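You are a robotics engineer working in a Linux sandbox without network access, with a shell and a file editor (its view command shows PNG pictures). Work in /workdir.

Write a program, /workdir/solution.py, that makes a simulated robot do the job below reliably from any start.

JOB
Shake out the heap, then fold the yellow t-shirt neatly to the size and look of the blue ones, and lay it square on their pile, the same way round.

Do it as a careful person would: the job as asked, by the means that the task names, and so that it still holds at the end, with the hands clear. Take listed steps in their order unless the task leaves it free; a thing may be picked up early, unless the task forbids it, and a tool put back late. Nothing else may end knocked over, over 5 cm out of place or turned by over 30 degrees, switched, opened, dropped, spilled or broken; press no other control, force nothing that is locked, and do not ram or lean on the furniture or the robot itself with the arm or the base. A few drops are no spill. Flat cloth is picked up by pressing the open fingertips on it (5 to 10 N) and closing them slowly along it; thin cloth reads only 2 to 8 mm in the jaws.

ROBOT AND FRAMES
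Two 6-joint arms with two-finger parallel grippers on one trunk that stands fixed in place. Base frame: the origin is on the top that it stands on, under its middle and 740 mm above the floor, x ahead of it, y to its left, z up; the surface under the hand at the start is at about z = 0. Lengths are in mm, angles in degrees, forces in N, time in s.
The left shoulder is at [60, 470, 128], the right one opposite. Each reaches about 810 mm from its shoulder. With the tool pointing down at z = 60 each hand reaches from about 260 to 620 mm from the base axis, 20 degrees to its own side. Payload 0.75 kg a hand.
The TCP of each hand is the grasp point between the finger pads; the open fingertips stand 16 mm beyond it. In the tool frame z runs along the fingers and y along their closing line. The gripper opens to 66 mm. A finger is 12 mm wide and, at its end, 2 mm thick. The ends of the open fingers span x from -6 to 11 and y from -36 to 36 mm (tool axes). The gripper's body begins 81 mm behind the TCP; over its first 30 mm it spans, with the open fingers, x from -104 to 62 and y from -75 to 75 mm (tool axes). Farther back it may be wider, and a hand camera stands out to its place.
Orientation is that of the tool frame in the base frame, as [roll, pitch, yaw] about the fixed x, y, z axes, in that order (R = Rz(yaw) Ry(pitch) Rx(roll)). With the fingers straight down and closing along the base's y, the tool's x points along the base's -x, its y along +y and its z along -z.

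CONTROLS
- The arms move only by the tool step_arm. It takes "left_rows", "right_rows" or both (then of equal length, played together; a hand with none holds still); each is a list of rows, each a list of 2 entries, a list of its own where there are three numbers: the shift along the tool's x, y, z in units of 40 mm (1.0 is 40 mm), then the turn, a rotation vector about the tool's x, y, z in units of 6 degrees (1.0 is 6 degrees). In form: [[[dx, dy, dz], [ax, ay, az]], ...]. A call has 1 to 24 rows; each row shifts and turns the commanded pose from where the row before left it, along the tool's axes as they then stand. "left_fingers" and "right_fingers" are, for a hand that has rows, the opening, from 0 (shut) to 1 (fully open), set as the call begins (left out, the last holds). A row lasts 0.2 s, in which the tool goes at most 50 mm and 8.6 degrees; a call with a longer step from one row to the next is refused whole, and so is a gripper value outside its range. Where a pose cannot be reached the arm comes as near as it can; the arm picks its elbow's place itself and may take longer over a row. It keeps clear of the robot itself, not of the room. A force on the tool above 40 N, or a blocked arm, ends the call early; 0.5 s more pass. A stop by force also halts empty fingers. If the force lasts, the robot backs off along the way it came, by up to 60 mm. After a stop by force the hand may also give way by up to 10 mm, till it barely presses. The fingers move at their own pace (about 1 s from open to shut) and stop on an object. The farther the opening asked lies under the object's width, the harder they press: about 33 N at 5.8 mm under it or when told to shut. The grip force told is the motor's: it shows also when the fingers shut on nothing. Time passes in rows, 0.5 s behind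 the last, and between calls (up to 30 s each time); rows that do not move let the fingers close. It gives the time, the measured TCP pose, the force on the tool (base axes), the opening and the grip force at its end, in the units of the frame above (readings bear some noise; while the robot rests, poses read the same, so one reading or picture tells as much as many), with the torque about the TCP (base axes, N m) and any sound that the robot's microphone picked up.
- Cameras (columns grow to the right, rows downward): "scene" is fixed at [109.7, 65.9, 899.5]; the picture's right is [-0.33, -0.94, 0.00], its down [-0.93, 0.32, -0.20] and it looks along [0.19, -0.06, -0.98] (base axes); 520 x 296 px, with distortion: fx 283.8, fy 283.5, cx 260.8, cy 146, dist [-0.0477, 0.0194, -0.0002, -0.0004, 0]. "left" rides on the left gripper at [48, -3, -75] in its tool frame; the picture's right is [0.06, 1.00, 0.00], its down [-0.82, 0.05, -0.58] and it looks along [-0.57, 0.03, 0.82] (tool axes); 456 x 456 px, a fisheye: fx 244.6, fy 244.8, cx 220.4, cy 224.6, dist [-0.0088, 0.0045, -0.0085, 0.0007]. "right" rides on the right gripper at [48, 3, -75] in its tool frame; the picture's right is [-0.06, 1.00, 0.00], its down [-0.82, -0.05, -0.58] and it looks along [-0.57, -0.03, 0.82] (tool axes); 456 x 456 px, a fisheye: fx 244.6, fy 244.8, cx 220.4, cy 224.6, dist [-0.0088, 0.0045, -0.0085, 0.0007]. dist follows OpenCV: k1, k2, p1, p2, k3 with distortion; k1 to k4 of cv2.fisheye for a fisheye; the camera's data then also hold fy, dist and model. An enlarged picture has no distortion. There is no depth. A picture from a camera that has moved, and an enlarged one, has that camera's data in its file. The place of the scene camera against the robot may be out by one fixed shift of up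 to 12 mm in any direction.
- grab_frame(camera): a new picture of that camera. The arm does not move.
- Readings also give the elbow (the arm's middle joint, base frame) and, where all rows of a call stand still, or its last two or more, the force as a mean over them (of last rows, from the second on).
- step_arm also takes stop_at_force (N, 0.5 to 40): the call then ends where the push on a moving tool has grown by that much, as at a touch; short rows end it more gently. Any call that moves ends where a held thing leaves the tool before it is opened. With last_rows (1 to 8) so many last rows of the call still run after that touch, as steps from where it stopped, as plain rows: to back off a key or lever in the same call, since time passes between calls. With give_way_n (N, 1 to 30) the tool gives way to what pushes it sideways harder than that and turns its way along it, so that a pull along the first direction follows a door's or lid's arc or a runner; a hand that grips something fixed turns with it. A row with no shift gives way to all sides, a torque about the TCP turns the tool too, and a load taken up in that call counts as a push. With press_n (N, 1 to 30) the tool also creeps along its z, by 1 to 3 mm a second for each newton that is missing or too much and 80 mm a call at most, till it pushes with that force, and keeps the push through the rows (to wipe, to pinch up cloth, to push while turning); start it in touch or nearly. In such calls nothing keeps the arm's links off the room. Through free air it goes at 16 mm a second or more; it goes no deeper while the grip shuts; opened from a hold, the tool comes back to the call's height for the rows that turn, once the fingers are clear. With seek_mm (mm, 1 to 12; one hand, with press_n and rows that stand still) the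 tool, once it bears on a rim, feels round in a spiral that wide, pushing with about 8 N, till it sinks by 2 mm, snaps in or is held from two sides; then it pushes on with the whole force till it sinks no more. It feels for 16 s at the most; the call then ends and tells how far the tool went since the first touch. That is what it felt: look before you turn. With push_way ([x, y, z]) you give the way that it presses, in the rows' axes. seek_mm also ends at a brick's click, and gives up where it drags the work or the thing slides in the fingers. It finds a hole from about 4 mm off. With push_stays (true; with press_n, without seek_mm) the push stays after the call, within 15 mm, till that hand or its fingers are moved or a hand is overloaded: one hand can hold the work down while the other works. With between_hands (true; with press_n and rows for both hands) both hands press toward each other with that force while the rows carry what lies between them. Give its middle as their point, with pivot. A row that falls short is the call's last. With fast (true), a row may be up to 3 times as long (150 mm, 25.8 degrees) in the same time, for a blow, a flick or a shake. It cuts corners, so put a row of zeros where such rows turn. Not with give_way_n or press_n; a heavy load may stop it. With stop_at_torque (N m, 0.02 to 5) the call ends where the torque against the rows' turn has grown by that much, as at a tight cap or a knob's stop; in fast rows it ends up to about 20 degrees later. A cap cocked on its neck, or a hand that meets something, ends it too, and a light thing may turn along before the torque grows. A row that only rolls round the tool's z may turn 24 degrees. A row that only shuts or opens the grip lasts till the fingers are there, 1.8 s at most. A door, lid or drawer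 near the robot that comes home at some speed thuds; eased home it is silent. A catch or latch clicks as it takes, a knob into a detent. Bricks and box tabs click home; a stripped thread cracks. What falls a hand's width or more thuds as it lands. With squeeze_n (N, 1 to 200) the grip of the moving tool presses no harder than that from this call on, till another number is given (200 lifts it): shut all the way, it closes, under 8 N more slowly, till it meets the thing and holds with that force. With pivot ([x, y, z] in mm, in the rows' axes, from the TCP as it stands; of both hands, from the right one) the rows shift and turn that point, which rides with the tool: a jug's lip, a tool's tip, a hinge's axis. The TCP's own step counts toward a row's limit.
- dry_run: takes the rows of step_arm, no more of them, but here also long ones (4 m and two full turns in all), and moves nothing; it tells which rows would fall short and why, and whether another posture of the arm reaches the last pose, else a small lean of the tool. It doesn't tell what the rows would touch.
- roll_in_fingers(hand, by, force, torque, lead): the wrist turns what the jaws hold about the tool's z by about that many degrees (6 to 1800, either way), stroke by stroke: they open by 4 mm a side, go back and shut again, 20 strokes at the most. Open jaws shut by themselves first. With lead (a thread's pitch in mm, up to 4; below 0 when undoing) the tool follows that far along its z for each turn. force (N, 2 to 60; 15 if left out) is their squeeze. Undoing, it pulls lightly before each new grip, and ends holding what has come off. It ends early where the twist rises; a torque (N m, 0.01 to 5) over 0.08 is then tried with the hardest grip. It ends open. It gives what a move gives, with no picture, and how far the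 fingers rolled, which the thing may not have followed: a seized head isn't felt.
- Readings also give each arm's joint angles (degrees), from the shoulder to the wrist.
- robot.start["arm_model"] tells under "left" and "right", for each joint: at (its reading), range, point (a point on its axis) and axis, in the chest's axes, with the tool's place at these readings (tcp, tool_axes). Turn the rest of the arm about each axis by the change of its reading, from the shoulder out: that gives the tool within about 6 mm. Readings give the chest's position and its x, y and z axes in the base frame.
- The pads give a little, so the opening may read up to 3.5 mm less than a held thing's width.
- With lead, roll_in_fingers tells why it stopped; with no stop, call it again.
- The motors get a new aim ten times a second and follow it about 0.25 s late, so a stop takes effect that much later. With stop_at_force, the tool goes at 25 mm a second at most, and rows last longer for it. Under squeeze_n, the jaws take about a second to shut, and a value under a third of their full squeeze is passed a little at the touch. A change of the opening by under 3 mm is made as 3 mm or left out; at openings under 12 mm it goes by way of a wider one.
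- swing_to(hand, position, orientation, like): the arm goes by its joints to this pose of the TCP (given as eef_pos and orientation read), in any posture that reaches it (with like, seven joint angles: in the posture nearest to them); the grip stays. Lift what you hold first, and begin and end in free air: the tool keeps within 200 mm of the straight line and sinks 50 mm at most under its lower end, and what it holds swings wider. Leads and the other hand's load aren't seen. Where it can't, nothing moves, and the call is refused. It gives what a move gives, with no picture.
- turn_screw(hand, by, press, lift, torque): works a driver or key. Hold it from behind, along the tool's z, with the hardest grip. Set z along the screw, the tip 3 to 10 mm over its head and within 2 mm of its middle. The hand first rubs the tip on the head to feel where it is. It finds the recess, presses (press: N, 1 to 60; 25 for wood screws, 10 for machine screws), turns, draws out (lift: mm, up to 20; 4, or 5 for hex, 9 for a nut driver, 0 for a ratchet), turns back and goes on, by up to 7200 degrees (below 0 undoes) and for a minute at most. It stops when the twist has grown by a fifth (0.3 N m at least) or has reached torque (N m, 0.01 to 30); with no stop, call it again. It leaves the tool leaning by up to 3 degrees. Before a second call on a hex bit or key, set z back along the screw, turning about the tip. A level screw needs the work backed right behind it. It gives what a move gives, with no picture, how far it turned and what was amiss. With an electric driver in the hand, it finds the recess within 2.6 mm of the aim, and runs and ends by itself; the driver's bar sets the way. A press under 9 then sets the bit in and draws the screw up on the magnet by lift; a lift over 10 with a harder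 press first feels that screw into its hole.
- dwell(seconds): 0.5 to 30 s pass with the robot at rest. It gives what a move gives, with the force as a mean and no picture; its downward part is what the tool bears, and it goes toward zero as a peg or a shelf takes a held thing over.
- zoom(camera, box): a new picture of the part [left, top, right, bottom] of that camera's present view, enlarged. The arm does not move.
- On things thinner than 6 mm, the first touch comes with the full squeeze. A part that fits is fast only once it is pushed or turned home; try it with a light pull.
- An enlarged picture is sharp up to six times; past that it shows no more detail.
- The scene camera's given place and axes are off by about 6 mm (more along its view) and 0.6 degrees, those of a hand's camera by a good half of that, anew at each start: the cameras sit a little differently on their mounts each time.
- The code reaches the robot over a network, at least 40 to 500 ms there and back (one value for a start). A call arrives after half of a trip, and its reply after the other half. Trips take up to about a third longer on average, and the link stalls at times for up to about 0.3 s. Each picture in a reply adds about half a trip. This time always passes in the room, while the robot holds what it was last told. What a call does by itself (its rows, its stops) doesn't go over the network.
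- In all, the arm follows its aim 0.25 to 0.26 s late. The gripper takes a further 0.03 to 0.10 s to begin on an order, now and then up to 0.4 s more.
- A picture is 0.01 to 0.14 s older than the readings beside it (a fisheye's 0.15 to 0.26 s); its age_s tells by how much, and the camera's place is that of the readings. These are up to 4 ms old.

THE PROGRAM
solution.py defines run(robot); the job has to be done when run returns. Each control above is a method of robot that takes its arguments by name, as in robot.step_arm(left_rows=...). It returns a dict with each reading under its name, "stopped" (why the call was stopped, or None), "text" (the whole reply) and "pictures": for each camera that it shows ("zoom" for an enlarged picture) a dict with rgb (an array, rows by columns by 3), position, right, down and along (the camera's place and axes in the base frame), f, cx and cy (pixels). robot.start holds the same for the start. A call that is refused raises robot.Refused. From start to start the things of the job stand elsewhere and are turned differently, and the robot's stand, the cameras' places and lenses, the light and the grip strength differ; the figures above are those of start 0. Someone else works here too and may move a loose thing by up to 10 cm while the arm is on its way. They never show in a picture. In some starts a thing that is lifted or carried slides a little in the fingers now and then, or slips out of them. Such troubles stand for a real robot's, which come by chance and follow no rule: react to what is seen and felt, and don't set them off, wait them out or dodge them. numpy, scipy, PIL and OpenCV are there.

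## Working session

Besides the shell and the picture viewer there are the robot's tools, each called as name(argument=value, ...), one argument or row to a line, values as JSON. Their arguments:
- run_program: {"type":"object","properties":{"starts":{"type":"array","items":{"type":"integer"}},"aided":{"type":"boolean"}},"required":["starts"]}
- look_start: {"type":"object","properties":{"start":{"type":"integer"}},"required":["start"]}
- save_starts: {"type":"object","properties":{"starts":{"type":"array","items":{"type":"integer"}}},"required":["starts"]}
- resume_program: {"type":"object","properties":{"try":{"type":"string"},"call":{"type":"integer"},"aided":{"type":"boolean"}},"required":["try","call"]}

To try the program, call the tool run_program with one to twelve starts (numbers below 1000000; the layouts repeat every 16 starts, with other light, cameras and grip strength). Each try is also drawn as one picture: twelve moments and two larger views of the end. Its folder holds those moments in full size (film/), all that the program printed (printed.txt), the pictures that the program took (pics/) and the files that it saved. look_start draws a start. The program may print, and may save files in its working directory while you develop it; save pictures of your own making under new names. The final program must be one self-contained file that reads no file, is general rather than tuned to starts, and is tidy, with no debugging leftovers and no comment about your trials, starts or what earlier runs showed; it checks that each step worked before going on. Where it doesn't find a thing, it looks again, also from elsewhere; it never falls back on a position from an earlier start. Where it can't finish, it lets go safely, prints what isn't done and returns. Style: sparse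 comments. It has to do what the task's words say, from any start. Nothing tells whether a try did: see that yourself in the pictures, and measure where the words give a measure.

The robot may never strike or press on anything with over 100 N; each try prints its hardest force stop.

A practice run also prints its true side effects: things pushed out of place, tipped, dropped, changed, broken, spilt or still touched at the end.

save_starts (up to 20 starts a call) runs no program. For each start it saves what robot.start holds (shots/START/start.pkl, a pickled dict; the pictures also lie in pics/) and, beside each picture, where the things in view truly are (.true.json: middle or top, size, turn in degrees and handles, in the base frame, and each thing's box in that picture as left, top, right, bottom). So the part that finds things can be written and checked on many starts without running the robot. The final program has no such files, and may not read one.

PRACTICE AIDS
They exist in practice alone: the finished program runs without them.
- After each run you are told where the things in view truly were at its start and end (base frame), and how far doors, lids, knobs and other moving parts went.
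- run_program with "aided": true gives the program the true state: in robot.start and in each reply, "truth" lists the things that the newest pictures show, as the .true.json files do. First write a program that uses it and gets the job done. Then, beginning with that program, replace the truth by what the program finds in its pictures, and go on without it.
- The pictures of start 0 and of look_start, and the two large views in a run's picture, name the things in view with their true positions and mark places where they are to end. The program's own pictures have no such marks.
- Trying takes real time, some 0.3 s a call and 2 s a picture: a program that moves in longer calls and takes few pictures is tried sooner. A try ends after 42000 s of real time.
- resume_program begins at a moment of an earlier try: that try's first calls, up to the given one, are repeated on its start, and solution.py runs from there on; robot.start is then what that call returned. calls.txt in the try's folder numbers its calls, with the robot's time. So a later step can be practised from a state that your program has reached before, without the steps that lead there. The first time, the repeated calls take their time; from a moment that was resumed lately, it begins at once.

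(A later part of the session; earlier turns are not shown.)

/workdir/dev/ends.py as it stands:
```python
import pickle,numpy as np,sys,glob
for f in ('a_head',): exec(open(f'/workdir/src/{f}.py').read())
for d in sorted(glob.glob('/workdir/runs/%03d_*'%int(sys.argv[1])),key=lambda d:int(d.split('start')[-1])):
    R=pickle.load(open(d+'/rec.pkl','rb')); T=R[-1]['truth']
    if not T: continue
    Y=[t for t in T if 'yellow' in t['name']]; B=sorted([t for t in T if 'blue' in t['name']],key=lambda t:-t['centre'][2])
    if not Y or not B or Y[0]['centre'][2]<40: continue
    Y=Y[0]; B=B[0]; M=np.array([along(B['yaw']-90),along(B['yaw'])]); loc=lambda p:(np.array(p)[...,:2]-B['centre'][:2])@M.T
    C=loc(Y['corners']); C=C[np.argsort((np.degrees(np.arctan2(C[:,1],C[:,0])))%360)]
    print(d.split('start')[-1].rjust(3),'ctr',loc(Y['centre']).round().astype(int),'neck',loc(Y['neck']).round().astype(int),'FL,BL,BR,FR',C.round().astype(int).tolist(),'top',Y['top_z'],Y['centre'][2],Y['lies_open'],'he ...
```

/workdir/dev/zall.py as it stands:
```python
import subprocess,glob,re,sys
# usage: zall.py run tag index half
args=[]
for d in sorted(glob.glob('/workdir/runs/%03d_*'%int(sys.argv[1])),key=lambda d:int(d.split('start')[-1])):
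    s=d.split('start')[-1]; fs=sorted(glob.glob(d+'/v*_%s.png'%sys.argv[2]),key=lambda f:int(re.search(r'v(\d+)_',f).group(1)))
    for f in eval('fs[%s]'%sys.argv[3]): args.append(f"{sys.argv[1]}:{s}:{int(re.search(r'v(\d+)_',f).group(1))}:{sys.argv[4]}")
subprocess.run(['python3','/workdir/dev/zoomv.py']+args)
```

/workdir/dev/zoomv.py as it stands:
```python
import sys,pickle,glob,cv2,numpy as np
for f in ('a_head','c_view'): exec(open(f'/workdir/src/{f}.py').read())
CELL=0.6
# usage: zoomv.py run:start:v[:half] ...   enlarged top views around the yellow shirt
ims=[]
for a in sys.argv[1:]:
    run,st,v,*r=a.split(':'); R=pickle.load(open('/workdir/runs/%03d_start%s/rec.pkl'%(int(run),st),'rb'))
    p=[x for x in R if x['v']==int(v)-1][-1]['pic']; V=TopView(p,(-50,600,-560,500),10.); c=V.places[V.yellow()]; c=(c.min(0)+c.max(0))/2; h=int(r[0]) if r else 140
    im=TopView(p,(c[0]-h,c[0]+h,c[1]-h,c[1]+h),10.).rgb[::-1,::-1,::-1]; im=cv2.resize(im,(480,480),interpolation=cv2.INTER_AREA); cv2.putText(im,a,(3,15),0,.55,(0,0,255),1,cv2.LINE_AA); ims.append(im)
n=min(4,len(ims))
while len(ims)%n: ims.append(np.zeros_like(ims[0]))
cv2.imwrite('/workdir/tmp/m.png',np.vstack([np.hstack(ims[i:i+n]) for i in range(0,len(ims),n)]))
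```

run_program(
  starts=[65,66,69,70,71,72,73,74,76,77,78,79],
  aided=true,
)

```text
start 65: the program ran to its end; ended at 463 s after 280 calls; force stops 0; side effects: none; picture: runs/038_start65/film.png
truly, at the start (base frame, mm): yellow t-shirt middle [252.0, -30.0, 35.0], its own corners (two of the hem, then the upper outer ends) [[208.0, -23.0, 1.0], [258.0, -3.0, 2.0], [368.0, -21.0, 1.0], [212.0, -88.0, 1.0]], the middle of its top edge [282.0, -31.0, 56.0], 18% lying open; folded blue t-shirt middle [339.0, -425.0, 31.0], turned 81.0 degrees; folded blue t-shirt middle [329.0, -422.0, 10.0], turned 79.0 degrees
truly, at the end (base frame, mm): yellow t-shirt middle [510.0, 329.0, -4.0], its own corners (two of the hem, then the upper outer ends) [[540.0, 379.0, -118.0], [561.0, 336.0, -123.0], [395.0, 226.0, 16.0], [526.0, 246.0, 6.0]], the middle of its top edge [496.0, 262.0, 13.0], 25% lying open; folded blue t-shirt middle [337.0, -423.0, 31.0], turned 93.0 degrees; folded blue t-shirt middle [324.0, -429.0, 10.0], turned 92.0 degrees
Starting over, as the shirt lies on the pile, but its size is off
Looking again: the left hand has not got all the cloth
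Looking again: the left hand has not got all the cloth
Looking again: the left hand has not got all the cloth
Looking again: the left hand has not got all the cloth
Looking again: the left hand has not got all the cloth
Looking again: the left hand has not got all the cloth
END the shirt is not folded and stacked: the shirt does not lie open

start 66: the program ran to its end; ended at 449 s after 194 calls; force stops 0; side effects: none; picture: runs/038_start66/film.png
truly, at the start (base frame, mm): yellow t-shirt middle [274.0, -33.0, 32.0], its own corners (two of the hem, then the upper outer ends) [[270.0, 46.0, 1.0], [278.0, -26.0, 1.0], [176.0, -82.0, 1.0], [351.0, 22.0, 1.0]], the middle of its top edge [252.0, -117.0, 5.0], 21% lying open; folded blue t-shirt middle [305.0, -359.0, 31.0], turned 115.0 degrees; folded blue t-shirt middle [298.0, -365.0, 10.0], turned 112.0 degrees
truly, at the end (base frame, mm): yellow t-shirt middle [308.0, -351.0, 56.0], its own corners (two of the hem, then the upper outer ends) [[260.0, -438.0, 45.0], [235.0, -399.0, 50.0], [285.0, -410.0, 66.0], [239.0, -342.0, 63.0]], the middle of its top edge [206.0, -391.0, 43.0], 27% lying open; folded blue t-shirt middle [310.0, -351.0, 31.0], turned 119.0 degrees; folded blue t-shirt middle [303.0, -353.0, 10.0], turned 117.0 degrees
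END None

start 69: the program ran to its end; ended at 621 s after 287 calls; force stops 0; side effects: done tee was pushed out of place; picture: runs/038_start69/film.png
truly, at the start (base frame, mm): yellow t-shirt middle [202.0, 20.0, 35.0], its own corners (two of the hem, then the upper outer ends) [[158.0, 27.0, 1.0], [208.0, 47.0, 2.0], [318.0, 29.0, 1.0], [162.0, -38.0, 1.0]], the middle of its top edge [232.0, 19.0, 56.0], 18% lying open; folded blue t-shirt middle [330.0, -344.0, 31.0], turned 85.0 degrees; folded blue t-shirt middle [320.0, -343.0, 10.0], turned 83.0 degrees
truly, at the end (base frame, mm): yellow t-shirt middle [241.0, 98.0, 5.0], its own corners (two of the hem, then the upper outer ends) [[344.0, -129.0, 2.0], [102.0, -115.0, 6.0], [221.0, 222.0, 13.0], [470.0, 176.0, 3.0]], the middle of its top edge [242.0, 292.0, 2.0], 83% lying open; folded blue t-shirt middle [333.0, -255.0, 31.0], turned 96.0 degrees; folded blue t-shirt middle [321.0, -262.0, 10.0], turned 94.0 degrees
Starting over, as the shirt lies on the pile, but its edges are off the pile's
Starting over, as the shirt is not folded and stacked: stopped in row 13 (left hand): the held thing left the tool; the commanded pose is now the measured one
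Not done: the pile is not back in its place: the pile cannot be slid into place
END the shirt is not folded and stacked: the shirt does not lie open

start 70: the program ran to its end; ended at 364 s after 193 calls; force stops 0; side effects: none; picture: runs/038_start70/film.png
truly, at the start (base frame, mm): yellow t-shirt middle [228.0, 20.0, 35.0], its own corners (two of the hem, then the upper outer ends) [[272.0, 13.0, 1.0], [222.0, -7.0, 2.0], [112.0, 10.0, 1.0], [268.0, 78.0, 1.0]], the middle of its top edge [198.0, 21.0, 56.0], 18% lying open; folded blue t-shirt middle [305.0, -332.0, 31.0], turned 66.0 degrees; folded blue t-shirt middle [296.0, -337.0, 10.0], turned 64.0 degrees
truly, at the end (base frame, mm): yellow t-shirt middle [314.0, -335.0, 56.0], its own corners (two of the hem, then the upper outer ends) [[208.0, -338.0, 47.0], [232.0, -313.0, 47.0], [232.0, -351.0, 63.0], [259.0, -284.0, 61.0]], the middle of its top edge [212.0, -304.0, 43.0], 27% lying open; folded blue t-shirt middle [304.0, -339.0, 31.0], turned 75.0 degrees; folded blue t-shirt middle [296.0, -337.0, 10.0], turned 74.0 degrees
END None

start 71: the program ran to its end; ended at 371 s after 181 calls; force stops 0; side effects: none; picture: runs/038_start71/film.png
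truly, at the start (base frame, mm): yellow t-shirt middle [256.0, -27.0, 32.0], its own corners (two of the hem, then the upper outer ends) [[260.0, -106.0, 1.0], [252.0, -34.0, 1.0], [354.0, 22.0, 1.0], [179.0, -82.0, 1.0]], the middle of its top edge [278.0, 57.0, 5.0], 21% lying open; folded blue t-shirt middle [304.0, -425.0, 31.0], turned 100.0 degrees; folded blue t-shirt middle [293.0, -437.0, 10.0], turned 98.0 degrees
truly, at the end (base frame, mm): yellow t-shirt middle [309.0, -420.0, 57.0], its own corners (two of the hem, then the upper outer ends) [[235.0, -492.0, 51.0], [215.0, -439.0, 49.0], [281.0, -476.0, 68.0], [262.0, -415.0, 50.0]], the middle of its top edge [208.0, -437.0, 47.0], 25% lying open; folded blue t-shirt middle [304.0, -424.0, 31.0], turned 106.0 degrees; folded blue t-shirt middle [293.0, -434.0, 10.0], turned 104.0 degrees
END None

start 72: the program ran to its end; ended at 410 s after 186 calls; force stops 0; side effects: none; picture: runs/038_start72/film.png
truly, at the start (base frame, mm): yellow t-shirt middle [252.0, 20.0, 35.0], its own corners (two of the hem, then the upper outer ends) [[208.0, 27.0, 1.0], [258.0, 47.0, 2.0], [368.0, 29.0, 1.0], [212.0, -38.0, 1.0]], the middle of its top edge [282.0, 19.0, 56.0], 18% lying open; folded blue t-shirt middle [268.0, -294.0, 31.0], turned 123.0 degrees; folded blue t-shirt middle [263.0, -299.0, 10.0], turned 120.0 degrees
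truly, at the end (base frame, mm): yellow t-shirt middle [266.0, -283.0, 56.0], its own corners (two of the hem, then the upper outer ends) [[217.0, -368.0, 45.0], [199.0, -335.0, 53.0], [234.0, -360.0, 65.0], [213.0, -295.0, 54.0]], the middle of its top edge [178.0, -345.0, 43.0], 28% lying open; folded blue t-shirt middle [268.0, -281.0, 31.0], turned 127.0 degrees; folded blue t-shirt middle [263.0, -287.0, 10.0], turned 124.0 degrees
Pushing again: right hand out of reach, approached as far as the arm can
END None

start 73: the program ran to its end; ended at 228 s after 119 calls; force stops 0; side effects: none; picture: runs/038_start73/film.png
truly, at the start (base frame, mm): yellow t-shirt middle [252.0, -30.0, 35.0], its own corners (two of the hem, then the upper outer ends) [[208.0, -23.0, 1.0], [258.0, -3.0, 2.0], [368.0, -21.0, 1.0], [212.0, -88.0, 1.0]], the middle of its top edge [282.0, -31.0, 56.0], 18% lying open; folded blue t-shirt middle [307.0, -360.0, 31.0], turned 86.0 degrees; folded blue t-shirt middle [297.0, -359.0, 10.0], turned 84.0 degrees
truly, at the end (base frame, mm): yellow t-shirt middle [318.0, -352.0, 56.0], its own corners (two of the hem, then the upper outer ends) [[218.0, -401.0, 47.0], [247.0, -345.0, 59.0], [271.0, -401.0, 60.0], [284.0, -333.0, 59.0]], the middle of its top edge [211.0, -364.0, 43.0], 25% lying open; folded blue t-shirt middle [303.0, -351.0, 31.0], turned 94.0 degrees; folded blue t-shirt middle [292.0, -358.0, 10.0], turned 93.0 degrees
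END None

start 74: the program ran to its end; ended at 264 s after 155 calls; force stops 0; side effects: none; picture: runs/038_start74/film.png
truly, at the start (base frame, mm): yellow t-shirt middle [202.0, 20.0, 35.0], its own corners (two of the hem, then the upper outer ends) [[158.0, 27.0, 1.0], [208.0, 47.0, 2.0], [318.0, 29.0, 1.0], [162.0, -38.0, 1.0]], the middle of its top edge [232.0, 19.0, 56.0], 18% lying open; folded blue t-shirt middle [283.0, -318.0, 31.0], turned 118.0 degrees; folded blue t-shirt middle [276.0, -323.0, 10.0], turned 115.0 degrees
truly, at the end (base frame, mm): yellow t-shirt middle [297.0, -300.0, 54.0], its own corners (two of the hem, then the upper outer ends) [[236.0, -381.0, 48.0], [223.0, -350.0, 46.0], [254.0, -380.0, 58.0], [237.0, -300.0, 54.0]], the middle of its top edge [210.0, -362.0, 44.0], 27% lying open; folded blue t-shirt middle [286.0, -308.0, 31.0], turned 127.0 degrees; folded blue t-shirt middle [282.0, -312.0, 10.0], turned 125.0 degrees
END None

start 76: the program ran to its end; ended at 212 s after 120 calls; force stops 0; side effects: none; picture: runs/038_start76/film.png
truly, at the start (base frame, mm): yellow t-shirt middle [224.0, 17.0, 32.0], its own corners (two of the hem, then the upper outer ends) [[220.0, 96.0, 1.0], [228.0, 24.0, 1.0], [126.0, -32.0, 1.0], [301.0, 72.0, 1.0]], the middle of its top edge [202.0, -67.0, 5.0], 21% lying open; folded blue t-shirt middle [323.0, -369.0, 31.0], turned 72.0 degrees; folded blue t-shirt middle [313.0, -371.0, 10.0], turned 69.0 degrees
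truly, at the end (base frame, mm): yellow t-shirt middle [319.0, -377.0, 55.0], its own corners (two of the hem, then the upper outer ends) [[228.0, -383.0, 56.0], [244.0, -328.0, 43.0], [256.0, -396.0, 65.0], [268.0, -337.0, 59.0]], the middle of its top edge [214.0, -356.0, 44.0], 28% lying open; folded blue t-shirt middle [313.0, -370.0, 31.0], turned 78.0 degrees; folded blue t-shirt middle [304.0, -365.0, 10.0], turned 77.0 degrees
END None

start 77: the program ran to its end; ended at 269 s after 154 calls; force stops 0; side effects: none; picture: runs/038_start77/film.png
truly, at the start (base frame, mm): yellow t-shirt middle [274.0, 17.0, 32.0], its own corners (two of the hem, then the upper outer ends) [[270.0, 96.0, 1.0], [278.0, 24.0, 1.0], [176.0, -32.0, 1.0], [351.0, 72.0, 1.0]], the middle of its top edge [252.0, -67.0, 5.0], 21% lying open; folded blue t-shirt middle [273.0, -326.0, 31.0], turned 93.0 degrees; folded blue t-shirt middle [261.0, -332.0, 10.0], turned 90.0 degrees
truly, at the end (base frame, mm): yellow t-shirt middle [269.0, -312.0, 57.0], its own corners (two of the hem, then the upper outer ends) [[185.0, -335.0, 60.0], [179.0, -300.0, 53.0], [220.0, -379.0, 63.0], [227.0, -267.0, 51.0]], the middle of its top edge [165.0, -333.0, 48.0], 24% lying open; folded blue t-shirt middle [271.0, -316.0, 31.0], turned 96.0 degrees; folded blue t-shirt middle [259.0, -323.0, 10.0], turned 93.0 degrees
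END None

start 78: the program ran to its end; ended at 266 s after 130 calls; force stops 0; side effects: none; picture: runs/038_start78/film.png
truly, at the start (base frame, mm): yellow t-shirt middle [206.0, 23.0, 32.0], its own corners (two of the hem, then the upper outer ends) [[210.0, -56.0, 1.0], [202.0, 16.0, 1.0], [304.0, 72.0, 1.0], [129.0, -32.0, 1.0]], the middle of its top edge [228.0, 107.0, 5.0], 21% lying open; folded blue t-shirt middle [325.0, -353.0, 31.0], turned 88.0 degrees; folded blue t-shirt middle [315.0, -353.0, 10.0], turned 85.0 degrees
truly, at the end (base frame, mm): yellow t-shirt middle [313.0, -363.0, 55.0], its own corners (two of the hem, then the upper outer ends) [[226.0, -371.0, 66.0], [242.0, -347.0, 62.0], [254.0, -417.0, 63.0], [268.0, -319.0, 52.0]], the middle of its top edge [212.0, -368.0, 46.0], 26% lying open; folded blue t-shirt middle [313.0, -352.0, 31.0], turned 87.0 degrees; folded blue t-shirt middle [303.0, -350.0, 10.0], turned 85.0 degrees
Gripping again: the right hand has not got all the cloth
END None

start 79: the program ran to its end; ended at 353 s after 182 calls; force stops 0; side effects: none; picture: runs/038_start79/film.png
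truly, at the start (base frame, mm): yellow t-shirt middle [228.0, 20.0, 35.0], its own corners (two of the hem, then the upper outer ends) [[272.0, 13.0, 1.0], [222.0, -7.0, 2.0], [112.0, 11.0, 1.0], [268.0, 78.0, 1.0]], the middle of its top edge [198.0, 21.0, 56.0], 18% lying open; folded blue t-shirt middle [254.0, -301.0, 31.0], turned 86.0 degrees; folded blue t-shirt middle [244.0, -301.0, 10.0], turned 84.0 degrees
truly, at the end (base frame, mm): yellow t-shirt middle [262.0, 113.0, 14.0], its own corners (two of the hem, then the upper outer ends) [[262.0, 226.0, 10.0], [252.0, 210.0, 14.0], [316.0, 159.0, 7.0], [221.0, 124.0, 13.0]], the middle of its top edge [244.0, 216.0, 2.0], 25% lying open; folded blue t-shirt middle [248.0, -283.0, 31.0], turned 88.0 degrees; folded blue t-shirt middle [239.0, -284.0, 10.0], turned 85.0 degrees
Pushing again: right hand out of reach, approached as far as the arm can
Pushing again: right hand out of reach, approached as far as the arm can
Pushing again: right hand out of reach, approached as far as the arm can
Pushing again: right hand out of reach, approached as far as the arm can
Pushing again: right hand out of reach, approached as far as the arm can
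Pushing again: right hand out of reach, approached as far as the arm can
END the shirt is not folded and stacked: the pile cannot be slid into place
```

```bash
cd /workdir; python3 dev/story.py 38 | cut -c1-420; python3 dev/ends.py 38; grep -h -E ' held ' runs/038*/log.txt | head -0; python3 dev/held.py 38
```

```text
== 65 end t 462.4 
   v02 t3 fit0.385 -- (208,20,233,360,0) w2.7 rope446 w3.4 
   v06 t54 fit0.936 -- (178,111,216,43,37) lay359 w2.9/2.6 
   v10 t80 fit0.952 FU (245,59,263,4,130) lay378 w3.0/3.2 
   v14 t102 fit0.968 F- (242,27,268,4,94) w2.7 
   t124 <v17> strip 443 [192, 160, 138] 4.4 -12 w5.0 
   t148 <v20> half 222 [193, 166] 1.3 -77 push 90 264 24 
   t164 <v24> half 222 [194, 166] 1.5 -77 w5.6/6.1 
   t201 <v31> laid [0.91 1.2  0.8  0.86 0.16 0.32 0.33] [([308.0, -163.0, 31.0], 18 !, but its size is off w2.2 push 270 102 -15 
   v35 t240 fit0.863 -- (420,322,131,305,26) STOP:stopped in row 2 (left hand): the held t w3.4 rope384 w3.4 
   v39 t294 fit0.896 -- (83,77,-1,268,21) w2.6 rope357 
   v42 t319 fit0.918 -- (462,339,253,189,-24) w0.0 !the left hand has not got all the cloth 
   v44 t333 fit0.905 -- (397,356,276,164,44) w0.0 !the left hand has not got all the cloth 
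   v46 t347 fit0.905 -- (397,354,276,164,43) w4.5 rope272 
   v49 t372 fit0.938 -- (502,373,235,189,-3) w0.0 !the left hand has not got all the cloth 
   v51 t384 fit0.928 -- (502,373,233,191,-6) w0.0 !the left hand has not got all the cloth 
   v53 t397 fit0.956 -- (198,382,244,45,-39) w0.0 !the left hand has not got all the cloth 
   v55 t413 fit0.93 -- (479,393,257,170,19) w0.0 !the left hand has not got all the cloth 
   v57 t424 fit0.931 -- (480,393,257,169,20) w3.0 rope265 push 270 168 -10
== 66 end t 448.3 
   v02 t3 fit0.379 -- (343,-86,219,180,-0) w3.9 rope417 w8.6 
   v06 t67 fit0.439 -- (54,36,106,180,0) w8.2 rope380 w6.6 
   v10 t134 fit0.567 -- (71,67,264,0,0) w3.9 rope386 w4.7 
   v14 t197 fit0.878 -- (156,54,218,50,45) lay298 w3.5/3.5 
   v18 t234 fit0.933 -U (241,35,264,4,117) lay355 w3.1/2.7 
   v22 t267 fit0.974 F- (250,36,269,358,134) lay365 w3.1/3.1 
   v26 t295 fit0.975 FU (248,41,270,356,125) lay377 w3.1/3.1 
   v30 t322 fit0.975 F- (229,28,270,3,74) w3.1 
   t348 <v33> strip 427 [180, 158, 138] 6.4 0 w5.5 
   t374 <v36> half 211 [178, 165] 0.8 -77 push 90 186 -28 
   t392 <v40> half 211 [178, 165] 1.0 -77 w6.2/5.5 
   t432 <v46> laid [0.75 0.38 0.67 0.15 0.42 0.63 0.78] [([269.0, -160.0, 31.0], -1 push 270 204 24
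== 69 end t 621.1 
   v02 t3 fit0.383 -- (161,68,228,0,-0) w3.8 rope448 w3.4 
   v06 t65 fit0.945 -- (182,102,216,46,57) lay363 w3.2/6.6 
   v10 t101 fit0.961 FU (262,35,269,358,142) lay387 w7.0/7.4 
   v14 t132 fit0.965 F- (238,33,271,361,85) w3.2 
   t156 <v17> strip 440 [186, 164, 146] 4.3 -9 w4.6 
   t182 <v20> half 219 [185, 166] 2.0 -79 push 90 168 25 
   t199 <v24> half 218 [184, 166] 1.9 -79 w6.0/5.6 
   t232 <v30> laid [1.23 1.08 0.74 0.04 0.21 0.21 0.2 ] [([310.0, -176.0, 31.0], 19 !, but its edges are off the pile's w8.8 STOP:stopped in row 13 (left hand): the held  !d stacked: stopped in row 13 (left hand):  w7.6 push 270 90 -16 
   v35 t313 fit0.777 -- (394,397,122,301,30) w3.8 rope449 w7.6 
   v39 t373 fit0.902 -- (154,72,201,61,32) lay215 w2.2/3.6 
   v43 t405 fit0.896 -U (289,81,263,6,141) w7.2 rope427 w2.4 
   v47 t473 fit0.935 -- (171,101,225,41,45) lay364 w3.2/2.4 
   v51 t507 fit0.917 -U (240,99,266,358,137) lay308 w3.2/2.8 
   v55 t537 fit0.964 F- (231,81,266,361,124) push 180 12 -4 push 0 18 -5 push 180 18 0 push 180 12 -4 push 0 12 -4 push 180 18 0
== 70 end t 363.6 
   v02 t3 fit0.378 -- (317,-17,56,-0,0) w3.4 rope423 w3.4 
   v06 t56 fit0.687 -- (148,78,225,41,31) w3.4 rope417 w3.1 
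   v10 t108 fit0.913 -U (179,120,141,129,78) w3.1 rope404 w2.8 
   v14 t158 fit0.848 -U (142,116,229,35,64) lay353 STOP:stopped in row 1 (right hand): the held  w2.8/2.2 
   v18 t196 fit0.962 F- (254,61,264,3,139) lay364 w2.5/3.1 
   v22 t221 fit0.961 FU (251,63,266,358,146) lay390 STOP:stopped in row 2 (right hand): the held  w3.1/3.1 
   v26 t246 fit0.962 F- (232,66,267,5,82) w3.1 
   t270 <v29> strip 440 [186, 160, 135] 2.6 -1 w5.0 
   t294 <v32> half 223 [186, 163] 1.3 -81 push 90 132 40 
   t310 <v36> half 223 [186, 163] 1.3 -81 w5.9/5.3 
   t351 <v43> laid [1.02 0.78 0.85 0.39 0.2  0.42 0.2 ] [([307.0, -200.0, 31.0], 15 push 270 132 -36
== 71 end t 370.5 
   v02 t3 fit0.404 -- (213,41,220,-0,0) w4.2 rope392 w3.3 
   v06 t59 fit0.93 -- (188,122,6,269,101) w3.3 rope368 
   v09 t88 fit0.792 -- (405,272,51,0,-0) w3.5 rope393 w3.3 
   v13 t141 fit0.82 -- (67,60,195,72,-3) w2.8 rope440 w3.3 
   v17 t200 fit0.925 -- (176,107,216,47,59) lay353 w2.9/3.4 
   v21 t231 fit0.97 FU (248,37,270,-3,150) lay385 w3.3/3.4 
   v25 t256 fit0.967 F- (229,34,273,1,83) w2.9 
   t279 <v28> strip 439 [176, 158, 142] 3.0 -10 w4.7 
   t308 <v31> half 214 [176, 165] 4.5 -76 push 90 246 -7 
   t324 <v35> half 214 [176, 165] 4.6 -76 w6.0/6.0 
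   t355 <v41> laid [0.48 0.43 0.78 0.08 0.15 0.74 0.46] [([266.0, -168.0, 31.0], 5. push 270 264 8
== 72 end t 409.6 
   v02 t3 fit0.344 -- (206,84,232,-0,0) STOP:stopped in row 4 (left hand): the held t w3.3 rope449 w2.6 
   v06 t65 fit0.922 -- (184,109,216,44,41) lay356 w2.3/2.3 
   v10 t100 fit0.934 -U (255,89,258,7,135) w3.3 rope448 w3.3 
   v14 t157 fit0.948 -- (171,111,218,42,37) lay356 w2.6/2.6 
   v18 t192 fit0.903 -U (247,115,261,6,126) lay356 w3.3/3.3 
   v22 t223 fit0.966 F- (248,92,267,-1,137) lay368 w3.0/3.0 
   v26 t252 fit0.966 FU (247,106,269,-4,134) lay383 w3.0/3.6 
   v30 t283 fit0.969 F- (217,98,269,2,73) w3.0 
   t309 <v33> strip 430 [177, 156, 134] 2.2 2 w5.0 
   t337 <v36> half 216 [178, 158] 2.4 -80 push 90 120 -36 !right hand out of reach, approached as far 
   t354 <v40> half 216 [178, 158] 2.6 -80 w6.3/5.6 
   t394 <v46> laid [0.8  0.55 0.69 0.04 0.11 0.42 0.46] [([241.0, -182.0, 31.0], 2. push 270 114 27
== 73 end t 227.5 
   v02 t3 fit0.37 -- (213,40,225,360,-1) w3.1 rope447 w3.1 
   v06 t56 fit0.931 -- (172,113,218,43,38) lay357 STOP:stopped in row 2 (right hand): the held  w3.5/2.6 
   v10 t92 fit0.935 FU (243,57,265,3,124) lay374 w3.2/3.9 
   v14 t119 fit0.971 F- (237,30,271,2,88) w2.4 
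   t146 <v17> strip 438 [178, 156, 136] 1.9 -10 w5.1 
   t169 <v20> half 220 [176, 159] 2.3 -78 push 90 156 19 
   t185 <v24> half 220 [176, 159] 2.2 -78 w5.2/5.8 
   t214 <v30> laid [0.37 0.33 0.56 0.36 0.22 0.   0.29] [([281.0, -207.0, 31.0], 17 push 270 150 -18
== 74 end t 264.0 
   v02 t2 fit0.362 -- (149,61,233,-0,-0) w3.2 rope455 w2.9 
   v06 t52 fit0.937 -- (180,114,216,44,42) lay358 STOP:stopped in row 1 (right hand): the held  w2.0/2.2 
   v10 t77 fit0.932 -U (252,62,262,-0,126) lay360 w3.1/3.6 
   v14 t104 fit0.971 F- (248,49,267,359,130) lay369 w3.1/2.9 
   v18 t127 fit0.971 FU (261,59,270,-5,141) lay386 w3.2/3.1 
   v22 t151 fit0.973 F- (230,57,269,3,80) w2.7 
   t172 <v25> strip 433 [184, 162, 141] 2.7 -5 w4.4 
   t195 <v28> half 220 [185, 163] 4.9 -82 push 90 156 -33 
   t209 <v32> half 220 [185, 163] 4.9 -82 w6.1/6.5 
   t250 <v39> laid [0.7  0.57 0.68 0.38 0.17 0.   0.32] [([254.0, -163.0, 31.0], -8 push 270 162 34
== 76 end t 212.1 
   v02 t2 fit0.434 -- (224,-77,206,180,1) w3.7 rope439 w2.7 
   v06 t54 fit0.925 -- (218,88,210,47,66) lay369 w3.2/3.4 
   v10 t83 fit0.946 FU (246,49,269,361,136) lay395 w3.1/3.6 
   v14 t108 fit0.959 F- (231,33,269,3,91) w2.9 
   t129 <v17> strip 448 [201, 173, 144] 3.6 -9 w4.8 
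   t157 <v20> half 225 [201, 177] 3.0 -80 push 90 186 33 
   t172 <v24> half 225 [201, 177] 3.0 -80 w5.3/5.6 
   t200 <v30> laid [0.66 0.85 0.62 0.22 0.37 0.11 0.14] [([320.0, -194.0, 31.0], 13 push 270 180 -27
== 77 end t 268.9 
   v02 t2 fit0.395 -- (359,-27,44,-0,0) w4.1 rope436 w3.7 
   v06 t54 fit0.923 -- (182,100,215,46,52) lay361 STOP:stopped in row 1 (right hand): the held  w2.9/2.8 
   v10 t84 fit0.926 -U (253,42,264,362,126) lay362 w3.1/2.8 
   v14 t114 fit0.971 F- (250,34,270,359,136) lay369 w3.2/2.4 
   v18 t141 fit0.97 FU (251,42,271,354,138) lay387 w2.9/2.8 
   v22 t164 fit0.973 F- (244,39,273,2,82) w2.6 
   t185 <v25> strip 437 [179, 156, 144] 3.4 -7 w4.7 
   t207 <v28> half 219 [177, 157] 1.4 -80 push 90 144 0 
   t221 <v32> half 219 [177, 157] 1.4 -80 w6.2/5.8 
   t257 <v39> laid [0.74 0.47 0.84 0.02 0.49 0.53 0.12] [([266.0, -182.0, 31.0], 1. push 270 144 0
== 78 end t 265.2 
   v02 t3 fit0.382 -- (269,-44,39,0,0) w7.0 rope432 w3.5 
   v06 t68 fit0.879 -- (170,101,219,45,41) lay351 w3.2/3.5 
   v10 t100 fit0.955 FU (236,43,263,0,125) lay379 w3.2/7.0 
   v14 t130 fit0.967 F- (226,34,269,4,77) w2.3 
   t157 <v17> strip 434 [186, 158, 134] 3.0 -2 !the right hand has not got all the cloth w39.4/39.1 
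   t175 <v19> strip 429 [186, 160, 134] 2.7 -2 w5.8 
   t199 <v22> half 220 [186, 161] 1.4 -82 push 90 180 16 
   t215 <v26> half 220 [186, 161] 1.3 -82 w6.4/7.0 
   t251 <v32> laid [0.73 0.56 0.52 0.16 0.29 0.21 0.71] [([318.0, -180.0, 31.0], 8. push 270 174 -10
== 79 end t 353.3 
   v02 t2 fit0.388 -- (298,-43,50,0,-0) w7.6 rope410 w6.6 
   v06 t62 fit0.944 -- (201,86,-3,268,82) w7.8 rope427 w2.8 
   v10 t115 fit0.908 -U (178,92,218,47,48) lay341 w3.6/3.2 
   v14 t143 fit0.964 F- (247,45,268,-1,146) lay350 STOP:stopped in row 4 (right hand): the held  w3.2/7.2 
   v18 t172 fit0.965 FU (263,59,272,355,142) lay386 STOP:stopped in row 1 (right hand): the held  w3.2/4.2 
   v22 t201 fit0.973 F- (238,57,272,2,84) w6.8 
   t232 <v25> strip 436 [186, 166, 146] 3.1 -7 w5.2 
   t254 <v28> half 221 [184, 168] 3.7 -80 push 90 126 -4 !right hand out of reach, approached as far push 90 132 -4 !right hand out of reach, approached as far push 90 132 -4 !right hand out of reach, approached as far push 90 132 -4 !right hand out of reach, approached as far push 90 132 -4 !right hand out of reach, approached as far push 90 132 -4 !right hand out of reach, approached as far push 0 12 -4 push 180 18
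 66 ctr [-2  1] neck [-110   15] FL,BL,BR,FR [[97, 82], [-99, 102], [-110, -76], [93, -71]] top 78.0 56.0 0.27 hem [[-86, -52], [-89, -6]] slv [[-50, -39], [-58, 42]]
 70 ctr [9 6] neck [-98  10] FL,BL,BR,FR [[112, 81], [-83, 107], [-91, -95], [102, -69]] top 77.0 56.0 0.27 hem [[-93, -24], [-76, 6]] slv [[-66, -30], [-58, 41]]
 71 ctr [6 2] neck [-96  14] FL,BL,BR,FR [[105, 76], [-93, 93], [-88, -91], [102, -68]] top 79.0 57.0 0.25 hem [[-85, -46], [-90, 10]] slv [[-36, -44], [-38, 20]]
 72 ctr [-3  0] neck [-110    3] FL,BL,BR,FR [[100, 79], [-104, 101], [-98, -100], [100, -70]] top 78.0 56.0 0.28 hem [[-93, -39], [-88, -2]] slv [[-75, -43], [-52, 22]]
 73 ctr [15 -2] neck [-93  -7] FL,BL,BR,FR [[116, 72], [-78, 87], [-94, -92], [107, -73]] top 79.0 56.0 0.25 hem [[-88, -44], [-55, 10]] slv [[-35, -48], [-18, 19]]
 74 ctr [14  0] neck [-93   3] FL,BL,BR,FR [[115, 73], [-81, 101], [-87, -92], [112, -74]] top 74.0 54.0 0.27 hem [[-84, -28], [-76, 4]] slv [[-69, -38], [-34, 36]]
 76 ctr [ 7 -6] neck [-100   -7] FL,BL,BR,FR [[112, 73], [-90, 92], [-94, -101], [100, -87]] top 77.0 55.0 0.28 hem [[-80, -30], [-76, 27]] slv [[-50, -37], [-51, 23]]
 77 ctr [-2  4] neck [-107   -6] FL,BL,BR,FR [[100, 71], [-104, 93], [-87, -93], [103, -52]] top 82.0 57.0 0.24 hem [[-88, -10], [-90, 26]] slv [[-57, -57], [-39, 53]]
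 78 ctr [  1 -11] neck [-100  -21] FL,BL,BR,FR [[104, 63], [-96, 79], [-99, -106], [97, -86]] top 74.0 55.0 0.26 hem [[-86, -24], [-71, 1]] slv [[-56, -68], [-47, 31]]
38 65 fit 0.884 back [-1. 17.] ang -6 | shift [-4.  6.] 0.866 red [16. -4.] || true neck [-97.   7.] back [-87.   7.] front [85.  0.] pile ang err -1
38 65 fit 0.873 back [-2.  2.] ang 4 | shift [-2.  1.] 0.868 red [18. -4.] || true neck [-97. -11.] back [-85.  -8.] front [86. 12.] pile ang err -1
38 66 fit 0.956 back [-8. 13.] ang -3 | shift [-10.   8.] 0.949 red [-1. 19.] || true neck [-110.   17.] back [-104.   14.] front [79.  7.] pile ang err 0
38 69 fit 0.867 back [-4. 16.] ang -0 | shift [-1. 14.] 0.869 red [10.  4.] || true neck [-97.   3.] back [-92.   0.] front [87.  4.] pile ang err -1
38 70 fit 0.922 back [-12.   4.] ang -3 | shift [-12.  -2.] 0.918 red [-2. -5.] || true neck [-107.    9.] back [-110.    0.] front [71. -8.] pile ang err 0
38 70 fit 0.925 back [-8. 10.] ang -3 | shift [-8.  5.] 0.917 red [ 7. -0.] || true neck [-105.    5.] back [-95.   5.] front [82.  1.] pile ang err 0
38 71 fit 0.924 back [4. 6.] ang -0 | shift [4. 7.] 0.924 red [17. 12.] || true neck [-94.  13.] back [-88.   1.] front [75.  3.] pile ang err 0
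38 72 fit 0.920 back [-9.  7.] ang -2 | shift [-9.  5.] 0.916 red [2. 3.] || true neck [-110.    2.] back [-102.    0.] front [81. -0.] pile ang err 0
38 73 fit 0.958 back [3. 1.] ang -0 | shift [3. 2.] 0.953 red [12. -9.] || true neck [-94.  -5.] back [-87.  -2.] front [91.  7.] pile ang err 0
38 74 fit 0.931 back [-13. -18.] ang 7 | shift [-15.  -6.] 0.917 red [ 4. -1.] || true neck [-107.  -20.] back [-98. -12.] front [72.  5.] pile ang err 1
38 74 fit 0.925 back [-2.  2.] ang -0 | shift [-2.  2.] 0.925 red [16.  4.] || true neck [-97.  -1.] back [-86.   5.] front [84. -1.] pile ang err 1
38 76 fit 0.896 back [-5.  3.] ang 2 | shift [-5.  2.] 0.902 red [11. -4.] || true neck [-97.  -7.] back [-91.  -5.] front [ 87. -12.] pile ang err -2
38 77 fit 0.956 back [ 21. -19.] ang 12 | shift [18. -7.] 0.877 red [31. -6.] || true neck [-78. -30.] back [-69. -23.] front [89. 10.] pile ang err -1
38 77 fit 0.923 back [-8.  5.] ang 2 | shift [-8.  5.] 0.919 red [ 5. -1.] || true neck [-107.   -7.] back [-94.  -2.] front [73. 10.] pile ang err -1
38 78 fit 0.944 back [-5. -8.] ang 3 | shift [-6. -6.] 0.943 red [  5. -18.] || true neck [-103.  -21.] back [-97. -14.] front [ 72. -12.] pile ang err -2
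```

```bash
cd /workdir; python3 dev/zall.py 38 laid : 150
```

```text
(no output)
```

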